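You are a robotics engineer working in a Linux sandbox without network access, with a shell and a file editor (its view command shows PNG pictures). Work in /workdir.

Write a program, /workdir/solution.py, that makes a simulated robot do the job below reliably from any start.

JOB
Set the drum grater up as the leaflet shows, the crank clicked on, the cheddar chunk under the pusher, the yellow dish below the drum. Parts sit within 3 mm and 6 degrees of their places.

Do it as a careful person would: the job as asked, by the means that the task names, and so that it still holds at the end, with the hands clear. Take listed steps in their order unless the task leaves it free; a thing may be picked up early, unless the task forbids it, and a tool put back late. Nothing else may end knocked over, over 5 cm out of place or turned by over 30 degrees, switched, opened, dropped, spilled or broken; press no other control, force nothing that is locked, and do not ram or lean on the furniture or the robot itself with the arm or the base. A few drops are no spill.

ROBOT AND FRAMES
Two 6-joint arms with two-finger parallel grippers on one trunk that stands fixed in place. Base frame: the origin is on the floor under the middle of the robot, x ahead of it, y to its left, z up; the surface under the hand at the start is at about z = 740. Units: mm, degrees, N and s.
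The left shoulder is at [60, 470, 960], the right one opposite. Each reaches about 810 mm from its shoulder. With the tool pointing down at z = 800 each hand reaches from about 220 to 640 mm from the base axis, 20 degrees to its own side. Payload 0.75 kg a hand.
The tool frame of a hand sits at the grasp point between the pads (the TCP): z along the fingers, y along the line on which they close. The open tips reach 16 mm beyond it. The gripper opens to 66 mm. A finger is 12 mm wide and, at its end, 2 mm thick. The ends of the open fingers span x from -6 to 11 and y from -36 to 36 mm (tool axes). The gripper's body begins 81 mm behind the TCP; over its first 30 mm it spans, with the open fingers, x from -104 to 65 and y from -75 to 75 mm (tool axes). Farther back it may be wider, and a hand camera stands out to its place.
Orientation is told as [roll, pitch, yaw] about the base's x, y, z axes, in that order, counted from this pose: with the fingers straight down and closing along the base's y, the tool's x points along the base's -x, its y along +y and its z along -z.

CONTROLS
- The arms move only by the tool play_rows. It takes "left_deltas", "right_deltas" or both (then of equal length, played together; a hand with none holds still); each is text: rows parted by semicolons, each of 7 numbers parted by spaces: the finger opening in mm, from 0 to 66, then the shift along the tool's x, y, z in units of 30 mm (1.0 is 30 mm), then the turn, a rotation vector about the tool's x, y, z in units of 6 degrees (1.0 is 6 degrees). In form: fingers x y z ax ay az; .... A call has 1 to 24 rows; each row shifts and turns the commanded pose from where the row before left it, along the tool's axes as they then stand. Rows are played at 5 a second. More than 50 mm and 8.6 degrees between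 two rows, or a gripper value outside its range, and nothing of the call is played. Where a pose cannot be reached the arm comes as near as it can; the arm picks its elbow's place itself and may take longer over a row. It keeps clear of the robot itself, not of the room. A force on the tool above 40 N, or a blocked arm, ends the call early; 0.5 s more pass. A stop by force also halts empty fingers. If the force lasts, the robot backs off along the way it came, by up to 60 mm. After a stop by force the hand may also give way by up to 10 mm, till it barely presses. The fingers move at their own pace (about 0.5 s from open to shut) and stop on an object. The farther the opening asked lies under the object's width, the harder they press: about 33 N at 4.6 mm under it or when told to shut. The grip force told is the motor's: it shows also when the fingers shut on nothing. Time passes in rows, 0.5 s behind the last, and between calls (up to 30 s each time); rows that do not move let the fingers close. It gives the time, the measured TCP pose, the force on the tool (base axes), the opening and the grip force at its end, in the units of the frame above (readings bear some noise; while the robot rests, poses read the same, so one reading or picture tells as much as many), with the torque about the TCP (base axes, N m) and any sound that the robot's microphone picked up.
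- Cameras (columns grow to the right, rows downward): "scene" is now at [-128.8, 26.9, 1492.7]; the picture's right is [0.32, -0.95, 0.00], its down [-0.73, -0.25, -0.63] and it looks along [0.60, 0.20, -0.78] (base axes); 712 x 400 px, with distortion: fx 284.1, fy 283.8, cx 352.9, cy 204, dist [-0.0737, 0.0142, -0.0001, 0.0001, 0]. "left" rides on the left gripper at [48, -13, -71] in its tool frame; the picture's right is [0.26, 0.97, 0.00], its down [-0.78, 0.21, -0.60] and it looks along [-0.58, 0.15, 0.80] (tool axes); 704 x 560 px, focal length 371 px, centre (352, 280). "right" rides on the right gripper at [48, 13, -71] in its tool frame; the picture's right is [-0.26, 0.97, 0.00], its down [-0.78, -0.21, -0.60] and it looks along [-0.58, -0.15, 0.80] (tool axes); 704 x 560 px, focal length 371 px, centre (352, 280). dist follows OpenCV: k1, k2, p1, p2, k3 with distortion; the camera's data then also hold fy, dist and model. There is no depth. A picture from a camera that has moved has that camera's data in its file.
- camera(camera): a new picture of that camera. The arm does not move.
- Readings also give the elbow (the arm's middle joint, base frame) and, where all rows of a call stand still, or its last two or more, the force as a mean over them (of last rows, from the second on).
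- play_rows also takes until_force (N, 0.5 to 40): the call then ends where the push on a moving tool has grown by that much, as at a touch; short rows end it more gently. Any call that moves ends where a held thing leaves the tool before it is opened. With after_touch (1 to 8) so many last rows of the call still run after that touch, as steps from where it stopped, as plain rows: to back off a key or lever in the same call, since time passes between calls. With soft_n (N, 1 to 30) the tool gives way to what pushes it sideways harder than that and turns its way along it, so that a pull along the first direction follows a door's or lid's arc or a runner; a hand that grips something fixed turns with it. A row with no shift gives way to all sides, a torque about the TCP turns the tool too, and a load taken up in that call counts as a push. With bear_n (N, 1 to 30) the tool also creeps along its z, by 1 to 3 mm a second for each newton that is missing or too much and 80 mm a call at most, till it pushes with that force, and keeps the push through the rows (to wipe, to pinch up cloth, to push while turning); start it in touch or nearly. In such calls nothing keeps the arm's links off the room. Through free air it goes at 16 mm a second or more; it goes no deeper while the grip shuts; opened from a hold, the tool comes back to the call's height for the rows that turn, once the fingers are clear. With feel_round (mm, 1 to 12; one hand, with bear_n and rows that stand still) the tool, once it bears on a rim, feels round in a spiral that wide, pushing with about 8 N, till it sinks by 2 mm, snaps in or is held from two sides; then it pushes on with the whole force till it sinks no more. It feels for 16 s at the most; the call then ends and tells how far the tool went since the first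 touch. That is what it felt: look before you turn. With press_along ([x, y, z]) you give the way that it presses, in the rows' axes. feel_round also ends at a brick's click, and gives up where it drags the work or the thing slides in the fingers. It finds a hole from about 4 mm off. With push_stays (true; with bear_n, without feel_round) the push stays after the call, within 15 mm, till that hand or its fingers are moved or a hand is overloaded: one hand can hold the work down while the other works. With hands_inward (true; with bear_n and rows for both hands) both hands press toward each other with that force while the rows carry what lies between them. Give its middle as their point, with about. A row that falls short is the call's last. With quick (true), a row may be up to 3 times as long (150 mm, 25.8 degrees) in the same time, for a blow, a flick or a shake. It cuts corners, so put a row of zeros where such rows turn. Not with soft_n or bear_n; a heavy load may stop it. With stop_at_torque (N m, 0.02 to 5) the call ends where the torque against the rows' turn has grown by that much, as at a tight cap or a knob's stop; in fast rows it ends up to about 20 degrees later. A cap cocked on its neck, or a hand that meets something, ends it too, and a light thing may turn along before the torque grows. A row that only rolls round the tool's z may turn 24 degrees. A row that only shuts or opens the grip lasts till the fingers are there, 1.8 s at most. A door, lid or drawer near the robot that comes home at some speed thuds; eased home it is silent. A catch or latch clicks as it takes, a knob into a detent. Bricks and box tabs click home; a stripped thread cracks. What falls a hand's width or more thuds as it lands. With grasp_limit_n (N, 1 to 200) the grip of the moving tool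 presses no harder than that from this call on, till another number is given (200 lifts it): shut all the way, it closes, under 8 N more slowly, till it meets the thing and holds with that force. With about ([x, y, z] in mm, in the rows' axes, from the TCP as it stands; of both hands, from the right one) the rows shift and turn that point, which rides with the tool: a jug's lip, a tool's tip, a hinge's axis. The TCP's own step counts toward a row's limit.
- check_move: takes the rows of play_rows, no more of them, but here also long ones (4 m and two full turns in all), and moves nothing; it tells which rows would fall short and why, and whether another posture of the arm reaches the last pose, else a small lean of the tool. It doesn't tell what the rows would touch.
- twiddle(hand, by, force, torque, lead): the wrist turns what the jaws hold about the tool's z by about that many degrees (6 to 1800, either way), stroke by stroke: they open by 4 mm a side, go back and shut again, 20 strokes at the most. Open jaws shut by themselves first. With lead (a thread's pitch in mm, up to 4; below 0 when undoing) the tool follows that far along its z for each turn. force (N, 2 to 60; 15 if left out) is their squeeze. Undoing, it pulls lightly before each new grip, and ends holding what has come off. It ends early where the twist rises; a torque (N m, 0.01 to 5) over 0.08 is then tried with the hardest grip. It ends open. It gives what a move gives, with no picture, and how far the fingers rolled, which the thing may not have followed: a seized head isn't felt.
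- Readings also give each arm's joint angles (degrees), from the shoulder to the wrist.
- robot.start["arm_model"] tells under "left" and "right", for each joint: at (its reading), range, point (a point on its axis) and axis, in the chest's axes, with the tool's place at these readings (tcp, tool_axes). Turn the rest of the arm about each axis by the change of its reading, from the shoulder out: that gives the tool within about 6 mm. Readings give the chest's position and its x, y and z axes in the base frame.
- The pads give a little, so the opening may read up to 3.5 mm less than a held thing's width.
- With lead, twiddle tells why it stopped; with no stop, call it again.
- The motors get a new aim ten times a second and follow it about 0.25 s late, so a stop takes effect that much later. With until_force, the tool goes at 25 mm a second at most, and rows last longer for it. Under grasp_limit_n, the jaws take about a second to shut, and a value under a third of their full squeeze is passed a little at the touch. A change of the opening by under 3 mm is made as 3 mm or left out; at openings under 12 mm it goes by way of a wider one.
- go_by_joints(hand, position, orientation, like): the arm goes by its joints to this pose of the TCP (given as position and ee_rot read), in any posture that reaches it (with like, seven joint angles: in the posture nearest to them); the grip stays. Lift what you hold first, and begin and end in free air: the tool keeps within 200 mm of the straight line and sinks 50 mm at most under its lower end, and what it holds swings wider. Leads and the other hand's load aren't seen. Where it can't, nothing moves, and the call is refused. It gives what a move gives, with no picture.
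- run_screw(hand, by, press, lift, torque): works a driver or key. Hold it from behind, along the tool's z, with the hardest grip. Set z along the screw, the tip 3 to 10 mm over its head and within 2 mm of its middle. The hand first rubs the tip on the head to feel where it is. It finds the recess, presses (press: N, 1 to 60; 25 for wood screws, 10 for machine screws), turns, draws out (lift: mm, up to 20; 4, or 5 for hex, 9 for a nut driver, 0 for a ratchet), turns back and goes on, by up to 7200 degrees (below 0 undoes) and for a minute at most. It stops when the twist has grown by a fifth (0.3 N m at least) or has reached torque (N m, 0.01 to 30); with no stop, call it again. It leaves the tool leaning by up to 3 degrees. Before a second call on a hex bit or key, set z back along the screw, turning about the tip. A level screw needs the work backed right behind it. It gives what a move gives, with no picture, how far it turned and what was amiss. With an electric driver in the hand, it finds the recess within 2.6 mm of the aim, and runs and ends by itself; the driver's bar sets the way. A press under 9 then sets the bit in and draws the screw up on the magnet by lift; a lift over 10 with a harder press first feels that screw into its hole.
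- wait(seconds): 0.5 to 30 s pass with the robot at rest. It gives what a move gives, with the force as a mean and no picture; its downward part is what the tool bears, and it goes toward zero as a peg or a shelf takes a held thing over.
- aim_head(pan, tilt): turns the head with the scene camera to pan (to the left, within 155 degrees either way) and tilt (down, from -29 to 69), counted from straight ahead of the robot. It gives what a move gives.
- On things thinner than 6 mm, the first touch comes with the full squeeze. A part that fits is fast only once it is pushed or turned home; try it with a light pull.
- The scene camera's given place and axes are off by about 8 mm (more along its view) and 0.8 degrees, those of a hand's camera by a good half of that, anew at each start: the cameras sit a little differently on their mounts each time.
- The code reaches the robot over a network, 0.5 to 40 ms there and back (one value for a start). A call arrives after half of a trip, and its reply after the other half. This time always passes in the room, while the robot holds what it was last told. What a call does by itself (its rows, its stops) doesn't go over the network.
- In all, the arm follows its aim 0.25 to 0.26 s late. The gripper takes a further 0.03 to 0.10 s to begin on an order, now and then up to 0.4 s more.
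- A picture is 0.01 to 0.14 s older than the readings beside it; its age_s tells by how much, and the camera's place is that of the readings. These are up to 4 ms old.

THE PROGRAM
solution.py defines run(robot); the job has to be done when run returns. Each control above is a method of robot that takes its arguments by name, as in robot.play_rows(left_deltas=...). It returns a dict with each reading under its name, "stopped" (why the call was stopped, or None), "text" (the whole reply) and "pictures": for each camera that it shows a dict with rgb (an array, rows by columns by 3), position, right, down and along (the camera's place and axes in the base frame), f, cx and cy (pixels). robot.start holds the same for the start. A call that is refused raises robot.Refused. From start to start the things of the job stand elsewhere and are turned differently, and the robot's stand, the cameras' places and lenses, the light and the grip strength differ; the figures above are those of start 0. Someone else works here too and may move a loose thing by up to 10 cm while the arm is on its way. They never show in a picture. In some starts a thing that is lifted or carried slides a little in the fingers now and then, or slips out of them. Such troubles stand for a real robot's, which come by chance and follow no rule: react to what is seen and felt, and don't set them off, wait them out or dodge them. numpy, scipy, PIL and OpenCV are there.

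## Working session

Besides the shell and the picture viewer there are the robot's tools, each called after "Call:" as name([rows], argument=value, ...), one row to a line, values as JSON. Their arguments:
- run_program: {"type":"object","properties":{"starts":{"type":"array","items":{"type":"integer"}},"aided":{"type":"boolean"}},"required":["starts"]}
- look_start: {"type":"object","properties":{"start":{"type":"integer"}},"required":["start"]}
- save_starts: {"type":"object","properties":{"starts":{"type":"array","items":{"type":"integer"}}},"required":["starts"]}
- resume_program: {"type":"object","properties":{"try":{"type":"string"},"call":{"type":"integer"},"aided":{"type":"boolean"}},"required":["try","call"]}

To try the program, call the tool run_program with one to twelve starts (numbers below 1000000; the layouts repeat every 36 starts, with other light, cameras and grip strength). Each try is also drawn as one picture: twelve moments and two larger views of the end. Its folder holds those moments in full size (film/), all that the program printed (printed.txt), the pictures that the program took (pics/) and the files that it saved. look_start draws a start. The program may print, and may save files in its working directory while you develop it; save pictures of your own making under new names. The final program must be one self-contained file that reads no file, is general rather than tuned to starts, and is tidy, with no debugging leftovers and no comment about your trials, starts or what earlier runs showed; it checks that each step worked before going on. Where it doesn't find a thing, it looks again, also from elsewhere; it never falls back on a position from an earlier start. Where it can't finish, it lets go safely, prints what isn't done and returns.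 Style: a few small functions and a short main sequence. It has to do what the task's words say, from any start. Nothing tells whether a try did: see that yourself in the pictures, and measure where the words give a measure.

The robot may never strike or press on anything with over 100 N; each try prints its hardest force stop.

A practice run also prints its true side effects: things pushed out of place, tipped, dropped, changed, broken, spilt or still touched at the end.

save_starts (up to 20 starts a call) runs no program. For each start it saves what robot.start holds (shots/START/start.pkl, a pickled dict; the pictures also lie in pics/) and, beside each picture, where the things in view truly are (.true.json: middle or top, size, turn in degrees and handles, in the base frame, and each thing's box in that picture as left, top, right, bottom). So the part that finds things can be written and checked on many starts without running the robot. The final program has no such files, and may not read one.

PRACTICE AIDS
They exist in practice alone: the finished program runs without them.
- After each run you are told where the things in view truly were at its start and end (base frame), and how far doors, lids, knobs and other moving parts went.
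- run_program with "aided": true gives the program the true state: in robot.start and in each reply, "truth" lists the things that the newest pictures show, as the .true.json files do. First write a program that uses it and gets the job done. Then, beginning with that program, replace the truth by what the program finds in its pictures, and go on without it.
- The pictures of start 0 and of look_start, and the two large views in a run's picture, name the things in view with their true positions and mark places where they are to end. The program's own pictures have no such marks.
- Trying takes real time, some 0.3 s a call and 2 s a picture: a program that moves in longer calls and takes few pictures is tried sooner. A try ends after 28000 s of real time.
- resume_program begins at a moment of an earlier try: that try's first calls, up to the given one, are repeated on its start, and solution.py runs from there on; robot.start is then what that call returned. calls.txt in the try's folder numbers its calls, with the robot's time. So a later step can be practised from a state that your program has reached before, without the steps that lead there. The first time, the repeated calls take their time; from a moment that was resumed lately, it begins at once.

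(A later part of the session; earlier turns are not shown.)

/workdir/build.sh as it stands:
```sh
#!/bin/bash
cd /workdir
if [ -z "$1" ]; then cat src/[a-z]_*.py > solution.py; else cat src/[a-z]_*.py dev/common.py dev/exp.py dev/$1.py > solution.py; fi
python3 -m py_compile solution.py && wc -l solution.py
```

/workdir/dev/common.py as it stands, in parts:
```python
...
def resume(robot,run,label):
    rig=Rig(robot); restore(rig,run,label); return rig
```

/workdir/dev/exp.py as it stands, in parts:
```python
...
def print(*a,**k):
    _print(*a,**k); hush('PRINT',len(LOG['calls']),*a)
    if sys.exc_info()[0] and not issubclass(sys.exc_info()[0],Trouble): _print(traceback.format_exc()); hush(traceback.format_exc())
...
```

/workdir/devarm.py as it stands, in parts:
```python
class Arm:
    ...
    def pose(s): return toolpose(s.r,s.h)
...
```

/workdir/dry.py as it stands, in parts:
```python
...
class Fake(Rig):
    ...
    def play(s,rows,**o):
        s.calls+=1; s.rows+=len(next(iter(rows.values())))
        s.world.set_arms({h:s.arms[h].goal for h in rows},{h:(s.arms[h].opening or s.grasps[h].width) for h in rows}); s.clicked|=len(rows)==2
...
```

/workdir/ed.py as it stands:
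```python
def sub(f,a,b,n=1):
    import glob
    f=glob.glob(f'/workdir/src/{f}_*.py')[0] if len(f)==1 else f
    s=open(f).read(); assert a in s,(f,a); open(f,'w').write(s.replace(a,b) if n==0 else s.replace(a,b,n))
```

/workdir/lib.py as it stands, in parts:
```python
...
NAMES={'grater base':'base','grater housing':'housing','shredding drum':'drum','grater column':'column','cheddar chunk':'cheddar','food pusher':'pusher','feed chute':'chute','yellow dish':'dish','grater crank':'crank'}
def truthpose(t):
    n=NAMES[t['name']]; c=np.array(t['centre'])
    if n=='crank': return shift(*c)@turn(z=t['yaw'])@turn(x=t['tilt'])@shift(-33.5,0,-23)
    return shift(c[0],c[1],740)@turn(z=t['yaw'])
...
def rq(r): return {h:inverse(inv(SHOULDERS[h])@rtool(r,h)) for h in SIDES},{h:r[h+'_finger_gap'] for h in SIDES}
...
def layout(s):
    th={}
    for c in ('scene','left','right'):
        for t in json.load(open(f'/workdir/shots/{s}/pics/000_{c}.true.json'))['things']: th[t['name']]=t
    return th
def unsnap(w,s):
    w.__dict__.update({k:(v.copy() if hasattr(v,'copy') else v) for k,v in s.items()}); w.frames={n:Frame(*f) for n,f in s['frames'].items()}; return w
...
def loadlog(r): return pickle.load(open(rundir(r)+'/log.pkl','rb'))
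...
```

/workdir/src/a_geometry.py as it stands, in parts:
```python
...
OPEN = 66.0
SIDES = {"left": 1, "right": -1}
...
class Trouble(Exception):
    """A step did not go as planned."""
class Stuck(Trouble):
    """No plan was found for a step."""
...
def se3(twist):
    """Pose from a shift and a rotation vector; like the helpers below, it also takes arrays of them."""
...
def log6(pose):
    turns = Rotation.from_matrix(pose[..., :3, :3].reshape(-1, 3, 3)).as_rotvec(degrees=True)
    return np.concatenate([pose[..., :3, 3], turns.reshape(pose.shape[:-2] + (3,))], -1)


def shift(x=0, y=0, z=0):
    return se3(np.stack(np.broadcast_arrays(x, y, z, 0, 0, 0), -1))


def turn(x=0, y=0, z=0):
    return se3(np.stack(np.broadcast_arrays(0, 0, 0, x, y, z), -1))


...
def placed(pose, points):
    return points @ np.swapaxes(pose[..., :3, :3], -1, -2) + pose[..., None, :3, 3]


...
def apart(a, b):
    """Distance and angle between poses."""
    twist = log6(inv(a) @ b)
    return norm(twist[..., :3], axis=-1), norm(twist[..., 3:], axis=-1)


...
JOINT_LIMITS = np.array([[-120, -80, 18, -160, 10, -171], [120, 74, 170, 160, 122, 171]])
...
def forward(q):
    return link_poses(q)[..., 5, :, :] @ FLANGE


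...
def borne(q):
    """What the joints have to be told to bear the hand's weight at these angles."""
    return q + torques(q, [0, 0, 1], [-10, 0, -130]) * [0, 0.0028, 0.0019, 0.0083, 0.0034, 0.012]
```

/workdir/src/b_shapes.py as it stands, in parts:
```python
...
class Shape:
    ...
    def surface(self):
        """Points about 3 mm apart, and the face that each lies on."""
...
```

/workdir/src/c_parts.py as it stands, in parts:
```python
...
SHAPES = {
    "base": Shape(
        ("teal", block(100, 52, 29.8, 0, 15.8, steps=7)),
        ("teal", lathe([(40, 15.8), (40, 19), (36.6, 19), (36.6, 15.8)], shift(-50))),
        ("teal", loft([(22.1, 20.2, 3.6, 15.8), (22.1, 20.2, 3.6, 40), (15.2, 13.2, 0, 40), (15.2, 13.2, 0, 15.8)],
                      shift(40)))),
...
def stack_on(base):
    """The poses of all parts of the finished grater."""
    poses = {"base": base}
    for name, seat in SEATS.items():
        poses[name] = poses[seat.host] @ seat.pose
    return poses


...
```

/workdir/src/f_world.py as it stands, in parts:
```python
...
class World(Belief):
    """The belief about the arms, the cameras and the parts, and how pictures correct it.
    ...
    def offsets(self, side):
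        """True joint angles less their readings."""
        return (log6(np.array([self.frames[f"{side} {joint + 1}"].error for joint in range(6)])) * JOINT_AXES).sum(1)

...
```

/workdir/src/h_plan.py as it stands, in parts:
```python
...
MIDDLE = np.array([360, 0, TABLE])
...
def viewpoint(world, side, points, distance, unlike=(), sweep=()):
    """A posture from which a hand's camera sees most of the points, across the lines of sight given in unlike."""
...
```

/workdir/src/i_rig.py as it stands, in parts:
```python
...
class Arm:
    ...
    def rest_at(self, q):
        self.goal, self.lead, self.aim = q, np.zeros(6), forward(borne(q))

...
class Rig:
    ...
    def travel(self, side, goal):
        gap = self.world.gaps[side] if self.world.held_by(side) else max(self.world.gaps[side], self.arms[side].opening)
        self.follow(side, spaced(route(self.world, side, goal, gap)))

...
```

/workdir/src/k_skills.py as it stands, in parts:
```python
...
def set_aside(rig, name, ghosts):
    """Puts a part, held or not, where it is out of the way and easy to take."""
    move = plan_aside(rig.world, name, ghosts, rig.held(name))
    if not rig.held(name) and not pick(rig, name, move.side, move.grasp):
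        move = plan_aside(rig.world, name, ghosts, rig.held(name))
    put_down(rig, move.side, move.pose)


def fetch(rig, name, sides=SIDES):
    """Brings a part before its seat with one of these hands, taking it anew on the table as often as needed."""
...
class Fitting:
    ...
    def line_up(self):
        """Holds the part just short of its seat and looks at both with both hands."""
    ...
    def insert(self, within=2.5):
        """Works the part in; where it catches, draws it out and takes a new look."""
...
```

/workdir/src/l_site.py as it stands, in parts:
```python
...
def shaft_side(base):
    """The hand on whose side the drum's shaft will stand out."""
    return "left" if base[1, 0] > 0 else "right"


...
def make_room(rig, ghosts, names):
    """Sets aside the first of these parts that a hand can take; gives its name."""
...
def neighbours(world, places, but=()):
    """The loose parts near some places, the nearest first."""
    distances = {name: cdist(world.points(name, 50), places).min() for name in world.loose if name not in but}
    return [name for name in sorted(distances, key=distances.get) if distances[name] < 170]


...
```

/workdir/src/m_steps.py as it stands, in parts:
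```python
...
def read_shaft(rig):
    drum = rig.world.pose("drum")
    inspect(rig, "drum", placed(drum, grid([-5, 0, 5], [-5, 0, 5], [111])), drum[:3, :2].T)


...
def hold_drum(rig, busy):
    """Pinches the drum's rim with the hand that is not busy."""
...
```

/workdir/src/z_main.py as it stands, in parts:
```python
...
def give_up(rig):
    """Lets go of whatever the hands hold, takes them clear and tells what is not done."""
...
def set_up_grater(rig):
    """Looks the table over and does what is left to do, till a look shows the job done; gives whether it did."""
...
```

View /workdir/v/a.png

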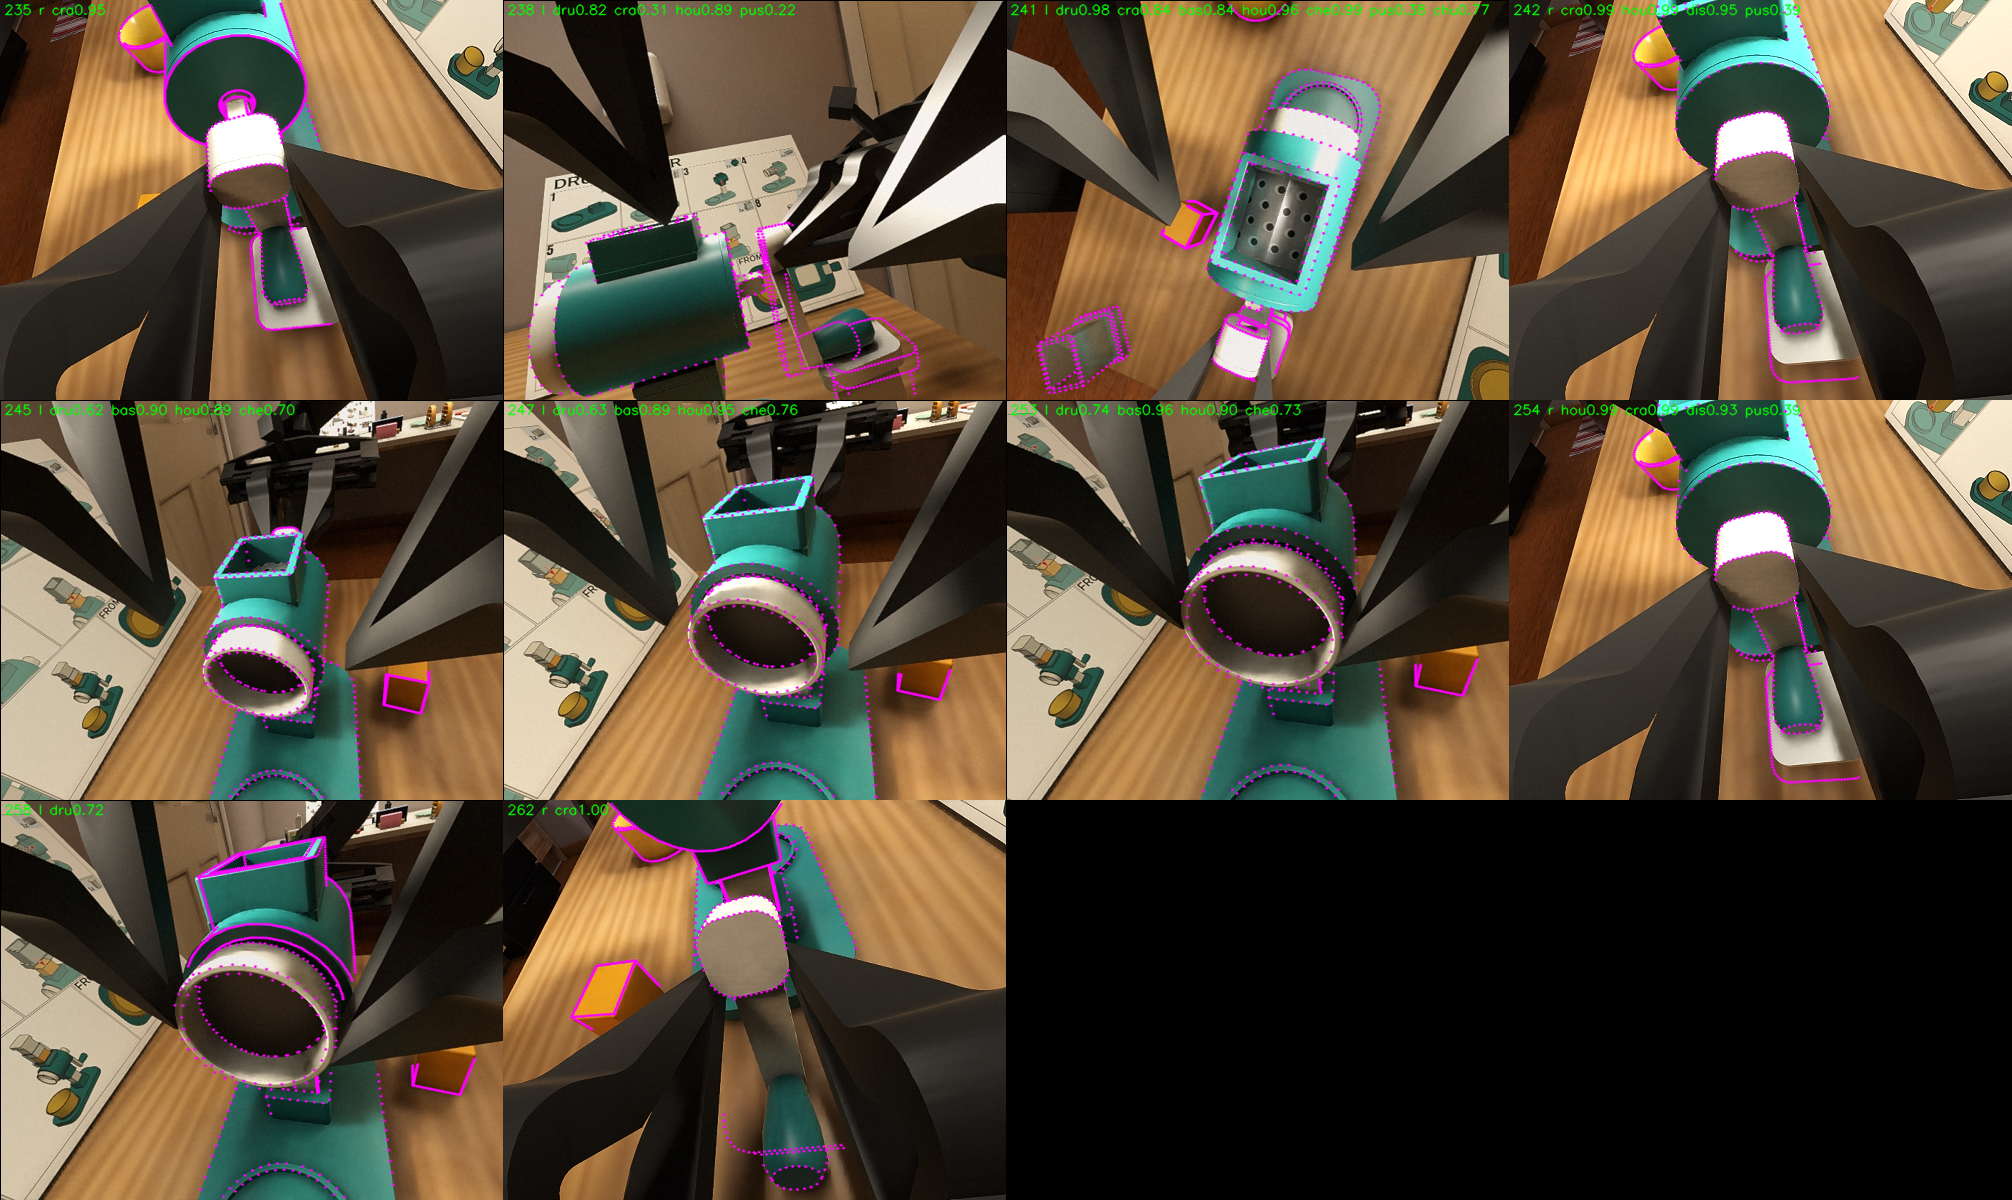

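```bash
cd /workdir && python3 - <<'E'
from lib import *
L=loadlog('048_start176')
for n,name,kw,r in L['calls']:
    if n in(234,236,255,256,257): print(n,r['right_joint angles'] if 'right_joint angles' in r else [k for k in r],rq(r)[0]['right'])
print(JOINT_LIMITS)
for p in L['pics']:
    if 235<=p['n']<=262:
        w=unsnap(World(),p['world']); print(p['n'],w.pose('crank')[:3,3],w.pose('right')[:3,3],log6(w.pose('crank','right')),w.offsets('right'))
E
cat src/a_*.py | sed -n 70,160p
```

```text
234 [30.3, 51.3, 0.0, 63.1, 73.2, 52.3, 76.7] [30.28 51.14 63.25 73.16 52.21 76.75]
236 [31.6, 54.0, 0.0, 60.2, 77.0, 51.9, 74.1] [31.56 53.81 60.4  76.9  51.86 74.17]
255 [31.0, 57.6, 0.0, 62.0, 93.8, 56.6, 59.3] [30.92 57.45 62.26 93.74 56.6  59.28]
256 [31.0, 58.1, 0.0, 61.1, 93.7, 56.4, 60.1] [30.99 58.   61.34 93.7  56.44 60.11]
257 [29.6, 61.6, 0.0, 63.0, 90.2, 54.8, 59.7] [29.53 61.47 63.18 90.16 54.86 59.8 ]
[[-120  -80   18 -160   10 -171]
 [ 120   74  170  160  122  171]]
235 [536.83   9.08 884.74] [536.51 -13.03 884.2 ] [  10.9    -0.08   19.26    0.62 -149.89   -0.5 ] [ 0.22  0.11  0.72  0.09 -0.55  1.82]
238 [535.71  27.06 882.75] [535.45   5.14 881.19] [  10.72    0.05   19.18    1.16 -153.25   -0.22] [ 0.21  0.11  0.72  0.09 -0.55  1.83]
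241 [535.44  26.96 882.65] [535.16   5.03 881.09] [  10.73    0.06   19.19    1.17 -153.25   -0.22] [ 0.21  0.1   0.73  0.09 -0.55  1.83]
242 [535.39  28.04 882.16] [535.13   5.04 881.11] [  10.72    0.01   20.39    0.9  -165.63    0.05] [ 0.22  0.1   0.73  0.09 -0.55  1.83]
245 [535.15  27.27 880.62] [534.85   4.96 880.75] [   9.38    0.04   20.24    0.69 -164.43    0.43] [ 0.22  0.12  0.72  0.08 -0.56  1.82]
247 [535.06  27.3  880.59] [534.76   4.97 880.75] [   9.36    0.04   20.28    0.69 -164.45    0.44] [ 0.22  0.12  0.72  0.08 -0.55  1.82]
253 [534.83  27.41 880.48] [534.56   5.07 880.65] [   9.36    0.04   20.29    0.69 -164.46    0.44] [ 0.22  0.11  0.72  0.08 -0.55  1.82]
254 [534.83  27.41 880.48] [534.56   5.07 880.66] [   9.35    0.04   20.29    0.69 -164.46    0.44] [ 0.22  0.11  0.72  0.08 -0.55  1.81]
258 [534.13  11.55 815.53] [533.58 -10.64 813.54] [   9.39    0.06   20.22    0.63 -164.54    0.57] [ 0.22  0.11  0.73  0.08 -0.56  1.81]
262 [533.04  12.65 815.59] [532.58  -9.55 813.63] [   9.39    0.06   20.22    0.63 -164.54    0.57] [ 0.22  0.11  0.73  0.08 -0.56  1.81]
def unit(vectors):
    return vectors / (norm(vectors, axis=-1, keepdims=True) + 1e-12)


def grid(xs, ys, zs):
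    return np.stack(np.meshgrid(xs, ys, zs, indexing="ij"), -1).reshape(-1, 3).astype(float)


def adjoint(pose):
    """Carries a small twist out of the pose's frame."""
    rotation = pose[:3, :3]
    return np.block([[rotation, np.cross(np.eye(3), np.radians(pose[:3, 3])) @ rotation], [np.zeros((3, 3)), rotation]])


def between(start, end, shares):
    """Poses at these shares of the straight way from start to end."""
    return start @ se3(np.multiply.outer(shares, log6(inv(start) @ end)))


def apart(a, b):
    """Distance and angle between poses."""
    twist = log6(inv(a) @ b)
    return norm(twist[..., :3], axis=-1), norm(twist[..., 3:], axis=-1)


# ----------------------------------------------------------------------------------------------------------- kinematics

SHOULDERS = {side: shift(60, 470 * sign, 960) for side, sign in SIDES.items()}
LINKS = np.array([shift(), shift(), shift(60, 0, 300) @ turn(y=-90), shift(300), shift(), shift()])
JOINT_AXES = np.eye(6)[[5, 4, 4, 3, 4, 3]]
FLANGE = shift(200) @ turn(y=90)
JOINT_LIMITS = np.array([[-120, -80, 18, -160, 10, -171], [120, 74, 170, 160, 122, 171]])
MOUNTS = {side: axes([0.2558 * s, 0.9667, 0], [-0.7757, 0.2051 * s, -0.5968], [-0.5769, 0.1529 * s, 0.8024],
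                     [48, -12.7 * s, -71]) for side, s in SIDES.items()}


def joint_steps(q):
    """Pose of each link in the one before it."""
    return LINKS @ se3(np.asarray(q)[..., None] * JOINT_AXES)


def link_poses(q):
    """Poses of the six links in the shoulder's frame."""
    poses = joint_steps(q)
    for joint in range(1, 6):
        poses[..., joint, :, :] = poses[..., joint - 1, :, :] @ poses[..., joint, :, :]
    return poses


def forward(q):
    return link_poses(q)[..., 5, :, :] @ FLANGE


def inverse(tool):
    """Joint angles for a tool pose in the shoulder's frame; out of reach, the elbow comes out past its limit."""
    hand = tool @ inv(FLANGE)
    x, y, z = np.moveaxis(hand[..., :3, 3], -1, 0)
    upper, fore = np.hypot(60, 300), 300
    span = np.clip(norm(hand[..., :3, 3], axis=-1), 30, upper + fore - 1e-3)
    waist, rise = np.degrees(np.arctan2(y, x)), np.degrees(np.arctan2(z, np.hypot(x, y)))
    lift = np.degrees(np.arccos((upper ** 2 + span ** 2 - fore ** 2) / (2 * upper * span)))
    pitch = np.degrees(np.arccos((fore ** 2 + span ** 2 - upper ** 2) / (2 * fore * span))) - rise
    shoulder = np.degrees(np.arctan2(300, 60)) - rise - lift
    w = turn(y=-pitch) @ turn(z=-waist) @ hand
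    wrist = np.degrees([np.arctan2(w[..., 1, 0], -w[..., 2, 0]), np.arccos(np.clip(w[..., 0, 0], -1, 1)),
                        np.arctan2(w[..., 0, 1], w[..., 0, 2])])
    return np.stack([waist, shoulder, pitch + 90 - shoulder, *wrist], -1)


def joint_room(q):
    """Degrees left to the nearest joint limit."""
    return np.minimum(q - JOINT_LIMITS[0], JOINT_LIMITS[1] - q).min(-1)


def torques(q, force, point):
    """Torque about each joint from a force at a point that is given in the tool's frame."""
    links = link_poses(q)
    joint_axes = np.einsum("jab,jb->ja", links[:, :3, :3], JOINT_AXES[:, 3:])
    return np.cross(joint_axes, placed(links[5] @ FLANGE, np.array([point])) - links[:, :3, 3]) @ force


def borne(q):
    """What the joints have to be told to bear the hand's weight at these angles."""
    return q + torques(q, [0, 0, 1], [-10, 0, -130]) * [0, 0.0028, 0.0019, 0.0083, 0.0034, 0.012]
```

```bash
cd /workdir && cat > t.py <<'E'
from lib import *
import re
# which layouts have a part in the crank's way
for s in range(36):
    th=layout(s); P={NAMES[n]:truthpose(t) for n,t in th.items() if n in NAMES}
    crank=stack_on(P['base'])['crank']
    sw=np.concatenate([placed(crank@shift(z=g)@turn(z=a),SHAPES['crank'].surface[0]) for g,a in ((0,0),(20,0),(39,0),(0,-35),(0,35))])
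    d={n:round(cKDTree(sw).query(placed(P[n],SHAPES[n].surface[0]))[0].min()) for n in ('cheddar','chute','pusher','dish') if n in P}
    if min(d.values())<25: print(s,{n:v for n,v in d.items() if v<25})
for r in sorted(glob.glob('runs/048*'))+['runs/041_start169']:
    L=loadlog(r); cmd={}; out=[]; prev={}
    q0=L['pics'][0]['world']['joints']
    cmd={h:forward(borne(q0[h])) for h in SIDES}; prev={h:np.zeros(3) for h in SIDES}
    for n,name,kw,rep in L['calls']:
        if name!='play_rows': continue
        q=rq(rep)[0]
        for h in SIDES:
            if h+'_deltas' in kw:
                rows=np.array([x.split() for x in kw[h+'_deltas'].split(';')],float)
                for row in rows: cmd[h]=cmd[h]@se3(row[1:]*[30,30,30,6,6,6])
                if rep['stopped']: cmd[h]=forward(borne(q[h]))
                wv=cmd[h][:3,3]-forward(borne(q[h]))[:3,3]
                if len(rows)<24 and len(rows)>2: out.append((round(norm(wv),1),round(norm(wv-prev[h]),1),n,h[0],len(rows)))
                if len(rows)<24: prev[h]=wv
    a=np.array([o[:2] for o in out]); print(r,'windup pct',np.percentile(a[:,0],[50,90,99,100]),'step',np.percentile(a[:,1],[50,90,99,100]))
    print('   ',[tuple(map(lambda v: v if isinstance(v,(str,int)) else float(v),o)) for o in sorted(out,reverse=True)[:5]])
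    print('   ',[tuple(map(lambda v: v if isinstance(v,(str,int)) else float(v),o)) for o in sorted(out,key=lambda o:-o[1])[:5]])
E
OMP_NUM_THREADS=1 python3 t.py
```

```text
1 {'chute': 4}
5 {'pusher': 13}
7 {'cheddar': 20}
8 {'pusher': 0}
12 {'chute': 0}
15 {'pusher': 2}
17 {'pusher': 1}
18 {'cheddar': 24}
24 {'pusher': 23}
26 {'dish': 22}
32 {'pusher': 0}
runs/048_start173 windup pct [3.65 5.6  7.25 7.6 ] step [1.8  4.1  6.37 7.  ]
    [(7.6, 2.4, 143, 'r', 12), (7.5, 1.3, 150, 'r', 6), (7.4, 2.6, 208, 'r', 4), (7.4, 0.4, 145, 'r', 5), (6.9, 2.1, 535, 'r', 7)]
    [(4.2, 7.0, 273, 'r', 22), (5.0, 6.8, 147, 'l', 9), (3.5, 6.7, 259, 'l', 20), (5.2, 6.4, 188, 'r', 13), (6.2, 6.3, 578, 'l', 4)]
runs/048_start174 windup pct [ 4.1   6.56  9.52 10.8 ] step [ 2.2   4.6   7.91 10.7 ]
    [(10.8, 10.7, 331, 'l', 4), (10.5, 2.8, 334, 'l', 7), (9.6, 3.5, 370, 'r', 7), (9.5, 4.0, 102, 'l', 7), (9.2, 1.6, 366, 'r', 4)]
    [(10.8, 10.7, 331, 'l', 4), (3.8, 10.3, 393, 'r', 16), (1.1, 9.0, 330, 'l', 4), (9.1, 7.7, 329, 'l', 4), (7.1, 7.5, 154, 'r', 23)]
runs/048_start175 windup pct [4.7  6.44 8.13 9.2 ] step [2.1  4.2  8.04 9.6 ]
    [(9.2, 2.8, 208, 'l', 6), (8.8, 0.5, 210, 'l', 5), (8.2, 0.7, 211, 'l', 4), (8.1, 3.5, 349, 'l', 7), (8.0, 4.5, 339, 'l', 17)]
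    [(7.7, 9.6, 40, 'r', 3), (2.3, 8.7, 58, 'r', 3), (3.6, 8.7, 389, 'l', 23), (2.1, 7.7, 392, 'l', 9), (1.0, 7.5, 204, 'r', 22)]
runs/048_start176 windup pct [ 5.4   7.84 14.26 64.2 ] step [ 2.1   4.84 14.58 64.2 ]
    [(64.2, 14.5, 256, 'r', 5), (49.8, 15.1, 255, 'r', 16), (34.9, 19.0, 236, 'r', 6), (10.9, 9.9, 315, 'l', 21), (10.2, 10.0, 475, 'r', 7)]
    [(0.0, 64.2, 257, 'r', 5), (34.9, 19.0, 236, 'r', 6), (49.8, 15.1, 255, 'r', 16), (64.2, 14.5, 256, 'r', 5), (9.0, 10.5, 447, 'l', 23)]
runs/048_start178 windup pct [ 4.3   6.85 10.04 10.9 ] step [1.8  3.95 6.04 7.5 ]
    [(10.9, 1.1, 79, 'r', 5), (10.6, 7.5, 380, 'r', 20), (10.1, 3.2, 83, 'r', 7), (10.0, 3.5, 74, 'r', 5), (10.0, 1.7, 48, 'r', 7)]
    [(10.6, 7.5, 380, 'r', 20), (3.5, 7.4, 49, 'r', 7), (6.5, 6.1, 119, 'r', 23), (4.8, 6.0, 426, 'r', 6), (2.1, 5.6, 402, 'r', 11)]
runs/048_start181 windup pct [ 4.7   7.2  10.85 12.3 ] step [2.4  5.31 7.54 9.3 ]
    [(12.3, 3.7, 116, 'l', 7), (11.9, 4.4, 118, 'l', 7), (11.2, 1.4, 112, 'l', 6), (10.6, 1.8, 108, 'l', 5), (10.0, 2.3, 170, 'l', 5)]
    [(6.5, 9.3, 381, 'r', 7), (4.4, 8.8, 204, 'r', 4), (5.6, 7.6, 315, 'r', 11), (6.8, 7.5, 50, 'r', 23), (3.0, 7.3, 171, 'l', 4)]
runs/041_start169 windup pct [ 4.1   6.4   9.76 10.5 ] step [2.   4.34 7.9  9.6 ]
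    [(10.5, 2.7, 295, 'r', 23), (10.2, 1.3, 137, 'l', 7), (10.1, 3.9, 380, 'l', 23), (9.5, 2.3, 305, 'l', 23), (9.3, 5.0, 136, 'l', 7)]
    [(5.6, 9.6, 297, 'r', 7), (4.9, 9.2, 289, 'r', 7), (6.1, 8.8, 415, 'l', 14), (2.9, 7.2, 100, 'l', 18), (3.1, 7.2, 378, 'l', 7)]
```

```bash
cd /workdir && python3 - <<'E'
from lib import *
L=loadlog('048_start173')
for n,name,kw,r in L['calls']:
    if (289<=n<=303 or 435<=n<=440) and 'right_position' in r:
        print(n,r['t'],'L',r['left_position'],r['left_ee_rot'],r['left_force'],r['left_finger_gap'],r['left_grip_force'],'R',r['right_position'],r['right_ee_rot'],r['right_force'],r['right_finger_gap'])
        if n in (298,): print(r['stopped'],rq(r)[0])
        if n in (438,): print(rq(r)[0])
E
python3 show.py 048_start173 288,289,294,301,312,430,431,437 - 400 4
```

```text
289 670.6 L [525.4, 82.0, 862.7] [14.5, -39.3, -111.3] [-1.7, 0.8, -1.2] 23.0 32.7 R [523.2, -41.6, 876.9] [-3.7, -32.0, 86.0] [2.3, 2.4, -0.2] 54.7
290 672.6 L [525.6, 76.9, 862.1] [15.1, -39.1, -111.9] [5.7, -1.5, 0.0] 23.0 33.3 R [523.3, -41.6, 876.9] [-3.7, -32.0, 86.0] [3.3, 2.5, 0.8] 54.7
291 674.5 L [526.2, 74.8, 862.4] [14.9, -38.9, -111.6] [0.4, 0.7, -0.3] 23.0 33.1 R [524.1, -42.7, 877.2] [-3.7, -32.1, 86.0] [2.4, 1.6, 0.9] 54.7
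292 679.7 L [522.4, 67.8, 862.8] [14.5, -39.1, -111.7] [-3.0, 1.6, -1.6] 23.0 32.8 R [522.5, -40.9, 877.6] [-3.8, -31.9, 86.3] [1.2, 1.0, 0.5] 54.7
293 681.6 L [523.1, 66.7, 863.1] [15.2, -39.2, -111.6] [-2.0, 1.3, -0.5] 23.0 32.8 R [523.8, -41.9, 877.7] [-4.1, -32.0, 86.7] [0.8, 0.6, 0.2] 54.7
295 685.3 L [522.4, 66.6, 863.4] [14.9, -39.3, -111.4] [-3.9, 2.7, -2.0] 23.0 33.2 R [523.8, -41.4, 878.7] [-3.9, -32.1, 86.3] [3.4, 2.3, 0.0] 54.7
296 688.8 L [522.5, 66.1, 864.3] [14.8, -39.4, -111.2] [-9.2, 5.4, -1.2] 23.0 32.8 R [523.7, -41.4, 879.2] [-3.6, -32.2, 85.9] [2.2, 1.9, -1.4] 54.7
297 692.4 L [522.2, 64.4, 864.9] [15.2, -39.7, -111.4] [4.0, -2.9, -0.9] 23.1 32.6 R [524.3, -40.6, 879.2] [-3.8, -32.4, 85.8] [3.8, 4.7, -1.5] 54.7
298 694.6 L [521.8, 64.0, 865.8] [14.8, -40.1, -111.0] [-9.5, 6.2, -0.2] 23.1 32.7 R [523.5, -40.0, 880.4] [-3.4, -32.8, 85.8] [-1.6, -1.4, -0.2] 54.6
stopped in row 9 (left hand): the arm was blocked; the commanded pose is now the measured one {'left': array([-30.61,  45.37,  67.03, -46.19,  52.35,  99.26]), 'right': array([ 36.05,  46.35,  58.21,  27.71,  53.63, -61.07])}
299 696.7 L [523.6, 63.7, 868.2] [14.9, -41.2, -110.6] [-10.8, 7.0, -0.1] 23.2 33.1 R [525.0, -40.2, 882.2] [-2.7, -33.7, 85.0] [-2.4, -1.3, 0.3] 54.6
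300 698.6 L [524.7, 63.9, 869.8] [14.9, -41.9, -110.3] [-5.0, 2.4, -0.2] 23.2 32.8 R [525.7, -39.8, 883.6] [-2.2, -34.4, 84.4] [-1.4, -0.1, -1.0] 54.6
302 704.2 L [523.2, 61.7, 869.7] [14.9, -41.8, -110.7] [-2.3, 1.0, 0.2] 23.2 33.7 R [516.3, -108.1, 875.4] [-2.1, -33.0, 84.5] [10.0, 7.5, -4.1] 54.7
303 706.1 L [523.4, 61.8, 869.8] [15.0, -41.8, -110.7] [-3.8, 2.0, -0.2] 23.2 32.7 R [514.4, -121.0, 872.7] [-2.0, -32.7, 84.5] [0.1, 0.7, -1.5] 54.7
435 984.9 L [526.4, 68.8, 866.3] [6.2, -39.9, -104.9] [-10.2, 6.9, -2.1] 23.0 33.0 R [521.3, -41.8, 874.0] [-26.9, -14.3, 91.2] [-0.2, -0.1, 0.0] 54.5
436 990.0 L [527.9, 66.8, 866.5] [6.5, -40.1, -105.0] [-2.8, 2.6, -1.9] 23.0 32.8 R [522.1, -43.3, 874.4] [-27.0, -14.1, 91.0] [3.7, 3.9, 0.5] 54.5
438 993.6 L [527.7, 66.3, 867.0] [6.5, -40.2, -105.1] [-5.6, 4.1, -1.5] 23.0 33.1 R [522.1, -42.4, 874.8] [-27.0, -14.3, 90.9] [2.8, 2.9, 0.1] 54.5
{'left': array([-29.75,  49.23,  58.56, -42.78,  60.61,  90.87]), 'right': array([ 45.77,  42.77,  65.08, -13.67,  44.05, -34.2 ])}
439 994.8 L [527.6, 66.5, 867.2] [6.6, -40.2, -105.1] [2.2, -0.3, -0.6] 40.0 0.0 R [522.0, -42.3, 874.7] [-27.2, -14.1, 91.1] [3.4, 2.1, -0.1] 54.5
440 997.4 L [532.4, 103.3, 908.6] [6.6, -40.1, -105.1] [2.2, -2.0, 0.0] 40.0 0.2 R [521.7, -42.2, 874.5] [-27.1, -14.1, 91.1] [2.5, 3.0, -0.5] 54.5
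```

View /workdir/v/a.png

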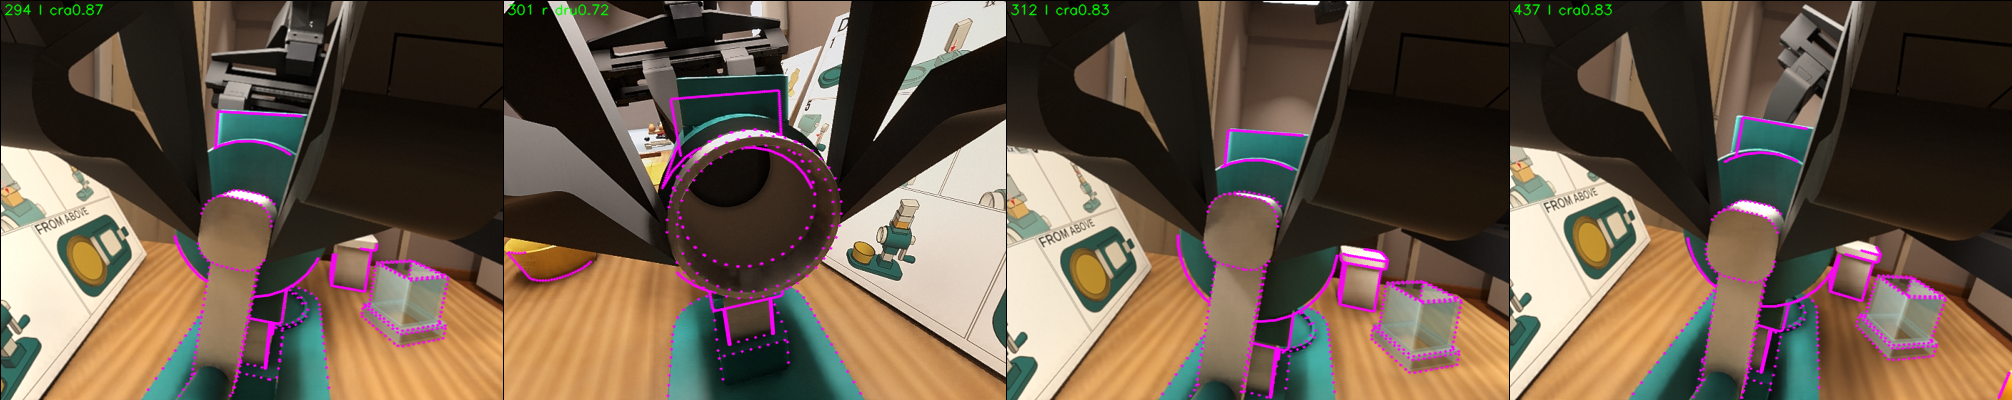

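```bash
cd /workdir && PYTHONPATH=. python3 - <<'E'
from ed import sub
sub('i','''    """Writes postures as rows whose commands lead each joint by its load and its friction."""

    def __init__(self, q):
        self.opening = OPEN
        self.rest_at(q)

''','''    """Writes postures as rows whose commands lead each joint by its load and its friction.

    Aim is the command that the goal calls for; told is the robot's own, with all that was added to make up shortfalls.
    """

    def __init__(self, q):
        self.opening = OPEN
        self.start_at(q)

    def start_at(self, q):
        self.rest_at(q)
        self.told = self.aim

''')
sub('i','''        self.goal, self.aim = q, self.aim @ se3(step)
''','''        self.goal, self.aim, self.told = q, self.aim @ se3(step), self.told @ se3(step)
''')
sub('i','''                    self.arms[side].rest_at(self.world.joints[side])
                raise Trouble(fault)''','''                    self.arms[side].start_at(self.world.joints[side])
                raise Trouble(fault)''')
sub('i','''        if free:
            arm.rest_at(self.world.joints[side])
''','''        if free:
            arm.rest_at(self.world.joints[side])
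            self.check_free(side)

    def check_free(self, side):
        """Eases off a hand that stays far behind its command, before it presses hard on what is in its way."""
        arm = self.arms[side]
        if apart(arm.aim, arm.told)[0] > 22:
            arm.aim = arm.told
            self.play({side: [arm.row(arm.goal, relax=True) for _ in range(4)]})
            raise Trouble(f"something holds up the {side} hand")
''')
sub('l','''def site_cost(world, base):''','''def crank_room(base):
    """Ghosts of the crank on its way onto the shaft and as it may swing there."""
    crank = stack_on(base)["crank"]
    return [("crank", crank @ shift(z=gap) @ turn(z=angle)) for gap, angle in ((39, 0), (0, 0), (0, -35), (0, 35))]


def grater_room(base):
    return [*stack_on(base).items(), *crank_room(base)]


def distance_to(world, name, ghosts):
    points = np.concatenate([placed(pose, SHAPES[part].surface[0][:1500]) for part, pose in ghosts])
    return cKDTree(points).query(world.points(name, 300))[0].min()


def site_cost(world, base):''')
sub('l','''    passing = ghosts[1:] + [("base", pose) for pose in way]
    swept = np.concatenate([placed(pose, SHAPES[part].surface[0][:1500]) for part, pose in passing])
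    if len(way) > 1 and cKDTree(swept).query(world.points(name, 300))[0].min() < 20:
        return True
''','''    if len(way) > 1 and distance_to(world, name, ghosts[1:] + [("base", pose) for pose in way]) < 20:
        return True
    if "crank" in dict(ghosts) and distance_to(world, name, crank_room(way[-1])) < 14:
        return True
''')
sub('l','''ghosts = [*stack_on(way[-1]).items(), *(("base", pose) for pose in way)]''','''ghosts = grater_room(way[-1]) + [("base", pose) for pose in way]''')
sub('m','''    """Sets the crank on the drum's shaft and presses it home against the other hand."""
    read_shaft(rig)
    crank = fetch(rig, name, [shaft_side(rig.world.pose("base"))])''','''    """Clears the crank's way, sets it on the drum's shaft and presses it home against the other hand."""
    base = rig.world.pose("base")
    for part in rig.world.loose:
        if part != name and distance_to(rig.world, part, crank_room(base)) < 10:
            set_aside(rig, part, grater_room(base))
    read_shaft(rig)
    crank = fetch(rig, name, [shaft_side(base)])''')
sub('m','''stack_on(world.pose("base")).items()) if proper''','''grater_room(world.pose("base"))) if proper''')
sub('m','''    world, stack = rig.world, stack_on(rig.world.pose("base"))
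    free =''','''    world, base = rig.world, rig.world.pose("base")
    free =''')
sub('m','''[MIDDLE, stack[name][:3, 3]] if free''','''[MIDDLE, stack_on(base)[name][:3, 3]] if free''')
sub('m','''    return make_room(rig, stack.items(), neighbours(world, places, [name, *moved]) + [name] * (name in world.loose))''','''    names = neighbours(world, places, [name, *moved]) + [name] * (name in world.loose)
    return make_room(rig, grater_room(base), names)''')
E
cat dry.py; ./build.sh && python3 lint.py
```

```text
# offline dry run: python3 dry.py layouts...
from lib import *
import traceback
W=pickle.load(open('/workdir/W.pkl','rb'))
def mkworld(s):
    d=W[s]; w=World(); w.set_arms(dict(PARK),{h:66 for h in SIDES})
    for n,p in d['parts'].items(): w.add_part(n,p,[.3]*6)
    w.fixtures,w.margins=d['fixtures'],d['margins']
    if not len(d['leaflets']): w.fixtures=np.r_[w.fixtures,placed(shift({24:660,33:755}[s],20,740)@turn(z=-90),SHAPES['leaflet'].surface[0][::2])]
    return w
class Fake(Rig):
    def __init__(s,w): s.world=w; s.grasps={}; s.clicked=False; s.last_pinch=[]; s.arms={h:Arm(w.joints[h]) for h in SIDES}; s.newest=None; s.calls=0; s.rows=0
    def play(s,rows,**o):
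        s.calls+=1; s.rows+=len(next(iter(rows.values())))
        s.world.set_arms({h:s.arms[h].goal for h in rows},{h:(s.arms[h].opening or s.grasps[h].width) for h in rows}); s.clicked|=len(rows)==2
    def picture(s,c,shot=None):
        import types; s.calls+=1; s.newest=types.SimpleNamespace(joints=s.world.joints,gaps=s.world.gaps)
World.track=lambda *a,**k: .9
World.read_turn=lambda *a: 99
G=sys.modules['lib'].__dict__; LOG=[]
def wrap(n,f):
    g=G[n]
    def h(*a,**k):
        try: r=g(*a,**k)
        except Trouble as e: LOG.append(f'!{n}' if n in('fetch','drag','turn_drum','hold_drum') else ''); raise
        LOG.append(f(r,*a,**k)); return r
    G[n]=h
def sock(M): return f"{(M@shift(40))[0,3]:.0f},{(M@shift(40))[1,3]:.0f},{np.degrees(np.arctan2(M[1,0],M[0,0])):.0f}"
wrap('pick',lambda r,rig,n,h,g: n[:3]+h[0].upper()); wrap('set_aside',lambda *a:'>'); wrap('drag',lambda r,rig,w:f"DRAG({sock(rig.world.pose('base'))})"); wrap('turn_drum',lambda *a:'TURN'); wrap('fetch',lambda *a:''); wrap('hold_drum',lambda *a:'')
if __name__=='__main__':
  for s in map(int,sys.argv[1:]):
    LOG.clear(); rig=Fake(mkworld(s)); t=time.time(); s0=sock(rig.world.pose('base'))
    try: prepare(rig); LOG.append('|'); assemble(rig); res='ok'
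    except Trouble as e: res=f'FAIL {e} @'+'/'.join(f.name for f in traceback.extract_tb(e.__traceback__)[1:] if f.name!='h')
    print(s,s0,res,' '.join(filter(None,LOG)).replace(' >','>'),f'calls {rig.calls} {time.time()-t:.0f}s',flush=True)
2388 solution.py
long route 26
unused run 2383
lines 2389 >120: 0 >128: []
comments: [" mean and spread of a picture's tones, counted from those of the table", 'p < self.seat.depth - 2 and attempt:  # on the square shaft, but askew']
```

```bash
cd /workdir && nproc && sed -i 's/^    def picture(s,c,shot=None):/    def check_free(s,side): pass\n    def picture(s,c,shot=None):/' dry.py && (seq 0 35 | OMP_NUM_THREADS=1 timeout 560 xargs -P $(nproc) -n 3 python3 dry.py 2>&1 | sort -n | cut -c1-170)
```

```text
2
0 545,31,99 ok | colL houL druL druR craR craL cheR chuR chuL pusR disL disR calls 312 17s
1 553,-62,-84 ok chuR> | colR houL druL druL craR craL craR cheR cheR chuR pusR disL calls 325 15s
2 527,181,94 ok craR> cheL> DRAG(531,52,90) | colL houL druL druR craR craL craL cheL chuL pusL disL disR calls 367 21s
3 516,48,-74 ok DRAG(508,50,-90) | colL houL houL druL druL craR craR craR cheL chuL pusR disL calls 321 19s
4 321,-59,179 FAIL no free way for the left arm @assemble/fit/line_up/watch/travel/route | colR houL druL druL craR craL craL cheL chuR pusR calls 253 11s
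5 557,-79,-115 ok pusR> | colR houL houR druL druL craR craR craR cheL chuR pusR disL calls 323 18s
6 586,40,-99 ok | colR colL houL houL druL druL craR craR craR cheL cheL chuR chuL pusL disL calls 356 22s
7 485,-20,-90 ok | colR houL druL druL craR craR craR cheR chuL pusR disL calls 290 12s
8 574,-31,-78 ok DRAG(534,-40,-90) | colR houL houR druL druL craR craR cheL chuR pusR disL calls 309 17s
9 629,-6,0 ok colL> DRAG(548,21,79) | colL houL houR druL druL druR craR craL craL craL cheR chuR pusR disL disR calls 396 39s
10 529,55,14 ok DRAG(484,51,87) | colL houL druL druR druR craR craR craL cheR chuL pusR disR calls 332 19s
11 493,74,-89 ok | colL houL druL druL craR craR cheL chuL pusL disL calls 274 11s
12 529,89,-107 ok chuR> | colL houL druL druL craR craR TURN TURN TURN TURN cheL chuR chuL pusR disL calls 361 19s
13 502,42,-86 ok | colL houL druL druL craR craL craR cheL chuR pusR disL calls 293 13s
14 471,-125,-110 ok | colR houL druL druL druL craR craL craR cheR chuR pusR disL calls 307 14s
15 489,0,-89 ok pusR> | colL houL houL druL druL craL craL craR cheL chuL pusR disL calls 326 18s
16 474,77,102 ok | colL houL druL druL druR craL craL craL cheR cheL chuR pusL disL disR calls 342 16s
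17 527,-1,-80 ok pusR> | colL houL druL druL craL craR cheL chuR pusR disL calls 293 11s
18 464,8,-88 ok | colL houL druL druL craR craR craR cheR chuL pusR disL calls 290 15s
19 485,30,-90 ok | colL houL druL druL craR craR craR cheL chuL pusR disL calls 292 12s
20 501,8,-2 ok pusR> DRAG(458,-40,-88) | colL houL druL druL craR craR cheL chuR pusR disL calls 316 18s
21 475,16,113 ok | colR houL houL druL druR craR craL craL TURN TURN TURN TURN cheL chuR pusR disR calls 364 23s
22 531,37,97 ok | colL houL druL druR druR craR craL craL cheL chuR pusL disL disR calls 326 20s
23 473,2,91 ok | colR houL druL druR craR craL cheR chuR pusR disR calls 278 12s
24 486,33,-90 ok | colR houL druL druL druL craR craR craR cheL cheL chuL pusR disL calls 323 22s
25 511,-37,-86 ok | colR houL druR druL craR craR craR cheR chuL pusR disL calls 291 15s
26 445,98,133 ok | colR houL druL druR druR craR craL craL TURN TURN TURN TURN cheR chuL pusL disL disR calls 372 26s
27 535,-20,-90 ok | colR colR houL druL druL craR craR craR cheL chuR chuR pusR disL calls 322 19s
28 619,157,25 ok craR> chuL> DRAG(530,50,-90) | colL houL druL druL craR craR craR TURN TURN TURN TURN cheR cheL chuL pusL disL calls 421 23s
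29 526,15,84 ok | colL houL houR druL druR craR craL cheL chuR pusR disL disR calls 311 14s
30 485,-20,-90 ok | colR houL houL druL druL craR craL craR cheR chuR pusR disL calls 308 21s
31 485,80,-90 ok | colL houL houL druL druL craR craL craR cheL chuL pusL disL calls 309 12s
32 534,80,-91 ok pusR> | colL houL houL druL druL craR craL craR cheL chuL pusR pusL disL calls 343 20s
33 584,-103,-90 ok | colR houL houR druR druR craR craR craR cheR cheR chuR pusR disL calls 323 16s
34 493,51,92 ok | colR houR druL druR craR craL craL cheL chuL pusR disL calls 294 12s
35 417,73,164 ok | colR houL druL druL druL craR craL craL craL cheR chuR pusR disL calls 324 20s
```

```bash
cd /workdir && PYTHONPATH=. python3 - <<'E'
from ed import sub
sub('k','''def watch(rig, side, points, *names, unlike=(), sweep=()):''','''def go_and_see(rig, side, points, unlike, sweep):
    """Takes a free hand to a viewpoint that it can get to."""
    rig.arms[side].opening = OPEN
    for distance in (150, 180, 220):
        with suppress(Stuck):
            return rig.travel(side, viewpoint(rig.world, side, points, distance, unlike, sweep))
    raise Stuck(f"no way to a viewpoint for the {side} camera")


def watch(rig, side, points, *names, unlike=(), sweep=()):''')
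sub('k','''    rig.arms[side].opening = OPEN
    for _ in range(3):
        rig.travel(side, viewpoint(rig.world, side, points, 150, unlike, sweep))
''','''    for _ in range(3):
        go_and_see(rig, side, points, unlike, sweep)
''')
E
cat > dev/r.py <<'E'
def dev(robot):
    rig=resume(robot,'048_start176',218); w=rig.world
    try:
        c=fetch(rig,'crank',['right']); c.line_up(); c.backing=hold_drum(rig,c.side); c.insert(within=6); print('no guard')
    except Trouble as e: print('guard:',e,rig.reply['right_force'])
    if not set_up_grater(rig): give_up(rig)
E
./build.sh r
```

```text
2506 solution.py
```

Call:
resume_program(try="048_start176", call=218)

```text
start 176: the program ran to its end; ended at 1016 s after 272 calls; force stops 0; side effects: none; picture: runs/049_start176/film.png
truly, at the start (base frame, mm): grater base middle [535.0, 120.0, 760.0], turned -91.0 degrees; grater column middle [383.0, -42.0, 777.0], turned 87.0 degrees; grater housing middle [608.0, 305.0, 790.0], turned 84.0 degrees; shredding drum middle [362.0, 177.0, 795.0], turned 156.0 degrees; cheddar chunk middle [439.0, 39.0, 761.0], turned -101.0 degrees; feed chute middle [367.0, -122.0, 770.0], turned 123.0 degrees; food pusher middle [540.0, -32.0, 773.0], turned -94.0 degrees; yellow dish middle [433.0, 301.0, 761.0], turned -155.0 degrees; grater crank middle [463.0, -95.0, 752.0], turned 129.0 degrees; cinnamon tin middle [485.0, 470.0, 748.0], turned 0.0 degrees
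truly, at the end (base frame, mm): grater base middle [535.0, 120.0, 760.0], turned -91.0 degrees; grater column middle [535.0, 80.0, 793.0], turned 89.0 degrees; grater housing middle [535.0, 80.0, 861.0], turned -91.0 degrees; shredding drum middle [535.0, 81.0, 865.0], turned -1.0 degrees; cheddar chunk middle [536.0, 81.0, 914.0], turned -91.0 degrees; feed chute middle [535.0, 80.0, 930.0], turned 89.0 degrees; food pusher middle [536.0, 81.0, 968.0], turned -91.0 degrees; yellow dish middle [537.0, 170.0, 777.0], turned -64.0 degrees; grater crank middle [536.0, 17.0, 831.0], turned 0.0 degrees; cinnamon tin middle [485.0, 470.0, 748.0], turned 0.0 degrees; yellow mailer right inner wall middle [441.0, 577.0, 741.0], turned to 0.0 degrees (shut 90.0, open 0.0); yellow mailer right wall top middle [441.0, 609.0, 741.0], turned to 0.0 degrees (shut 90.0, open 0.0); yellow mailer right outer wall middle [441.0, 642.0, 741.0], turned to -0.0 degrees (shut 90.0, open 0.0); yellow mailer right front ear middle [358.0, 651.0, 741.0], turned to -0.0 degrees (shut 90.0, open 0.0); yellow mailer right back ear middle [523.0, 651.0, 741.0], turned to 0.0 degrees (shut 90.0, open 0.0)
truly, parts that move: yellow mailer right inner wall turns from 90 (shut) to 0 (open) degrees: 0 at the start, 0 to 0 on the way, 0 at the end; yellow mailer right wall top turns from 90 (shut) to 0 (open) degrees: 0 at the start, 0 to 0 on the way, 0 at the end; yellow mailer right outer wall turns from 90 (shut) to 0 (open) degrees: -0 at the start, -0 to -0 on the way, -0 at the end; yellow mailer right front ear turns from 90 (shut) to 0 (open) degrees: -0 at the start, -0 to -0 on the way, -0 at the end; yellow mailer right back ear turns from 90 (shut) to 0 (open) degrees: 0 at the start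, 0 to 0 on the way, 0 at the end; yellow mailer right lid wing turns from 90 (shut) to 0 (open) degrees: 0 at the start, 0 to 0 on the way, 0 at the end
guard: something holds up the right hand [11.3, 6.9, 0.1]
```

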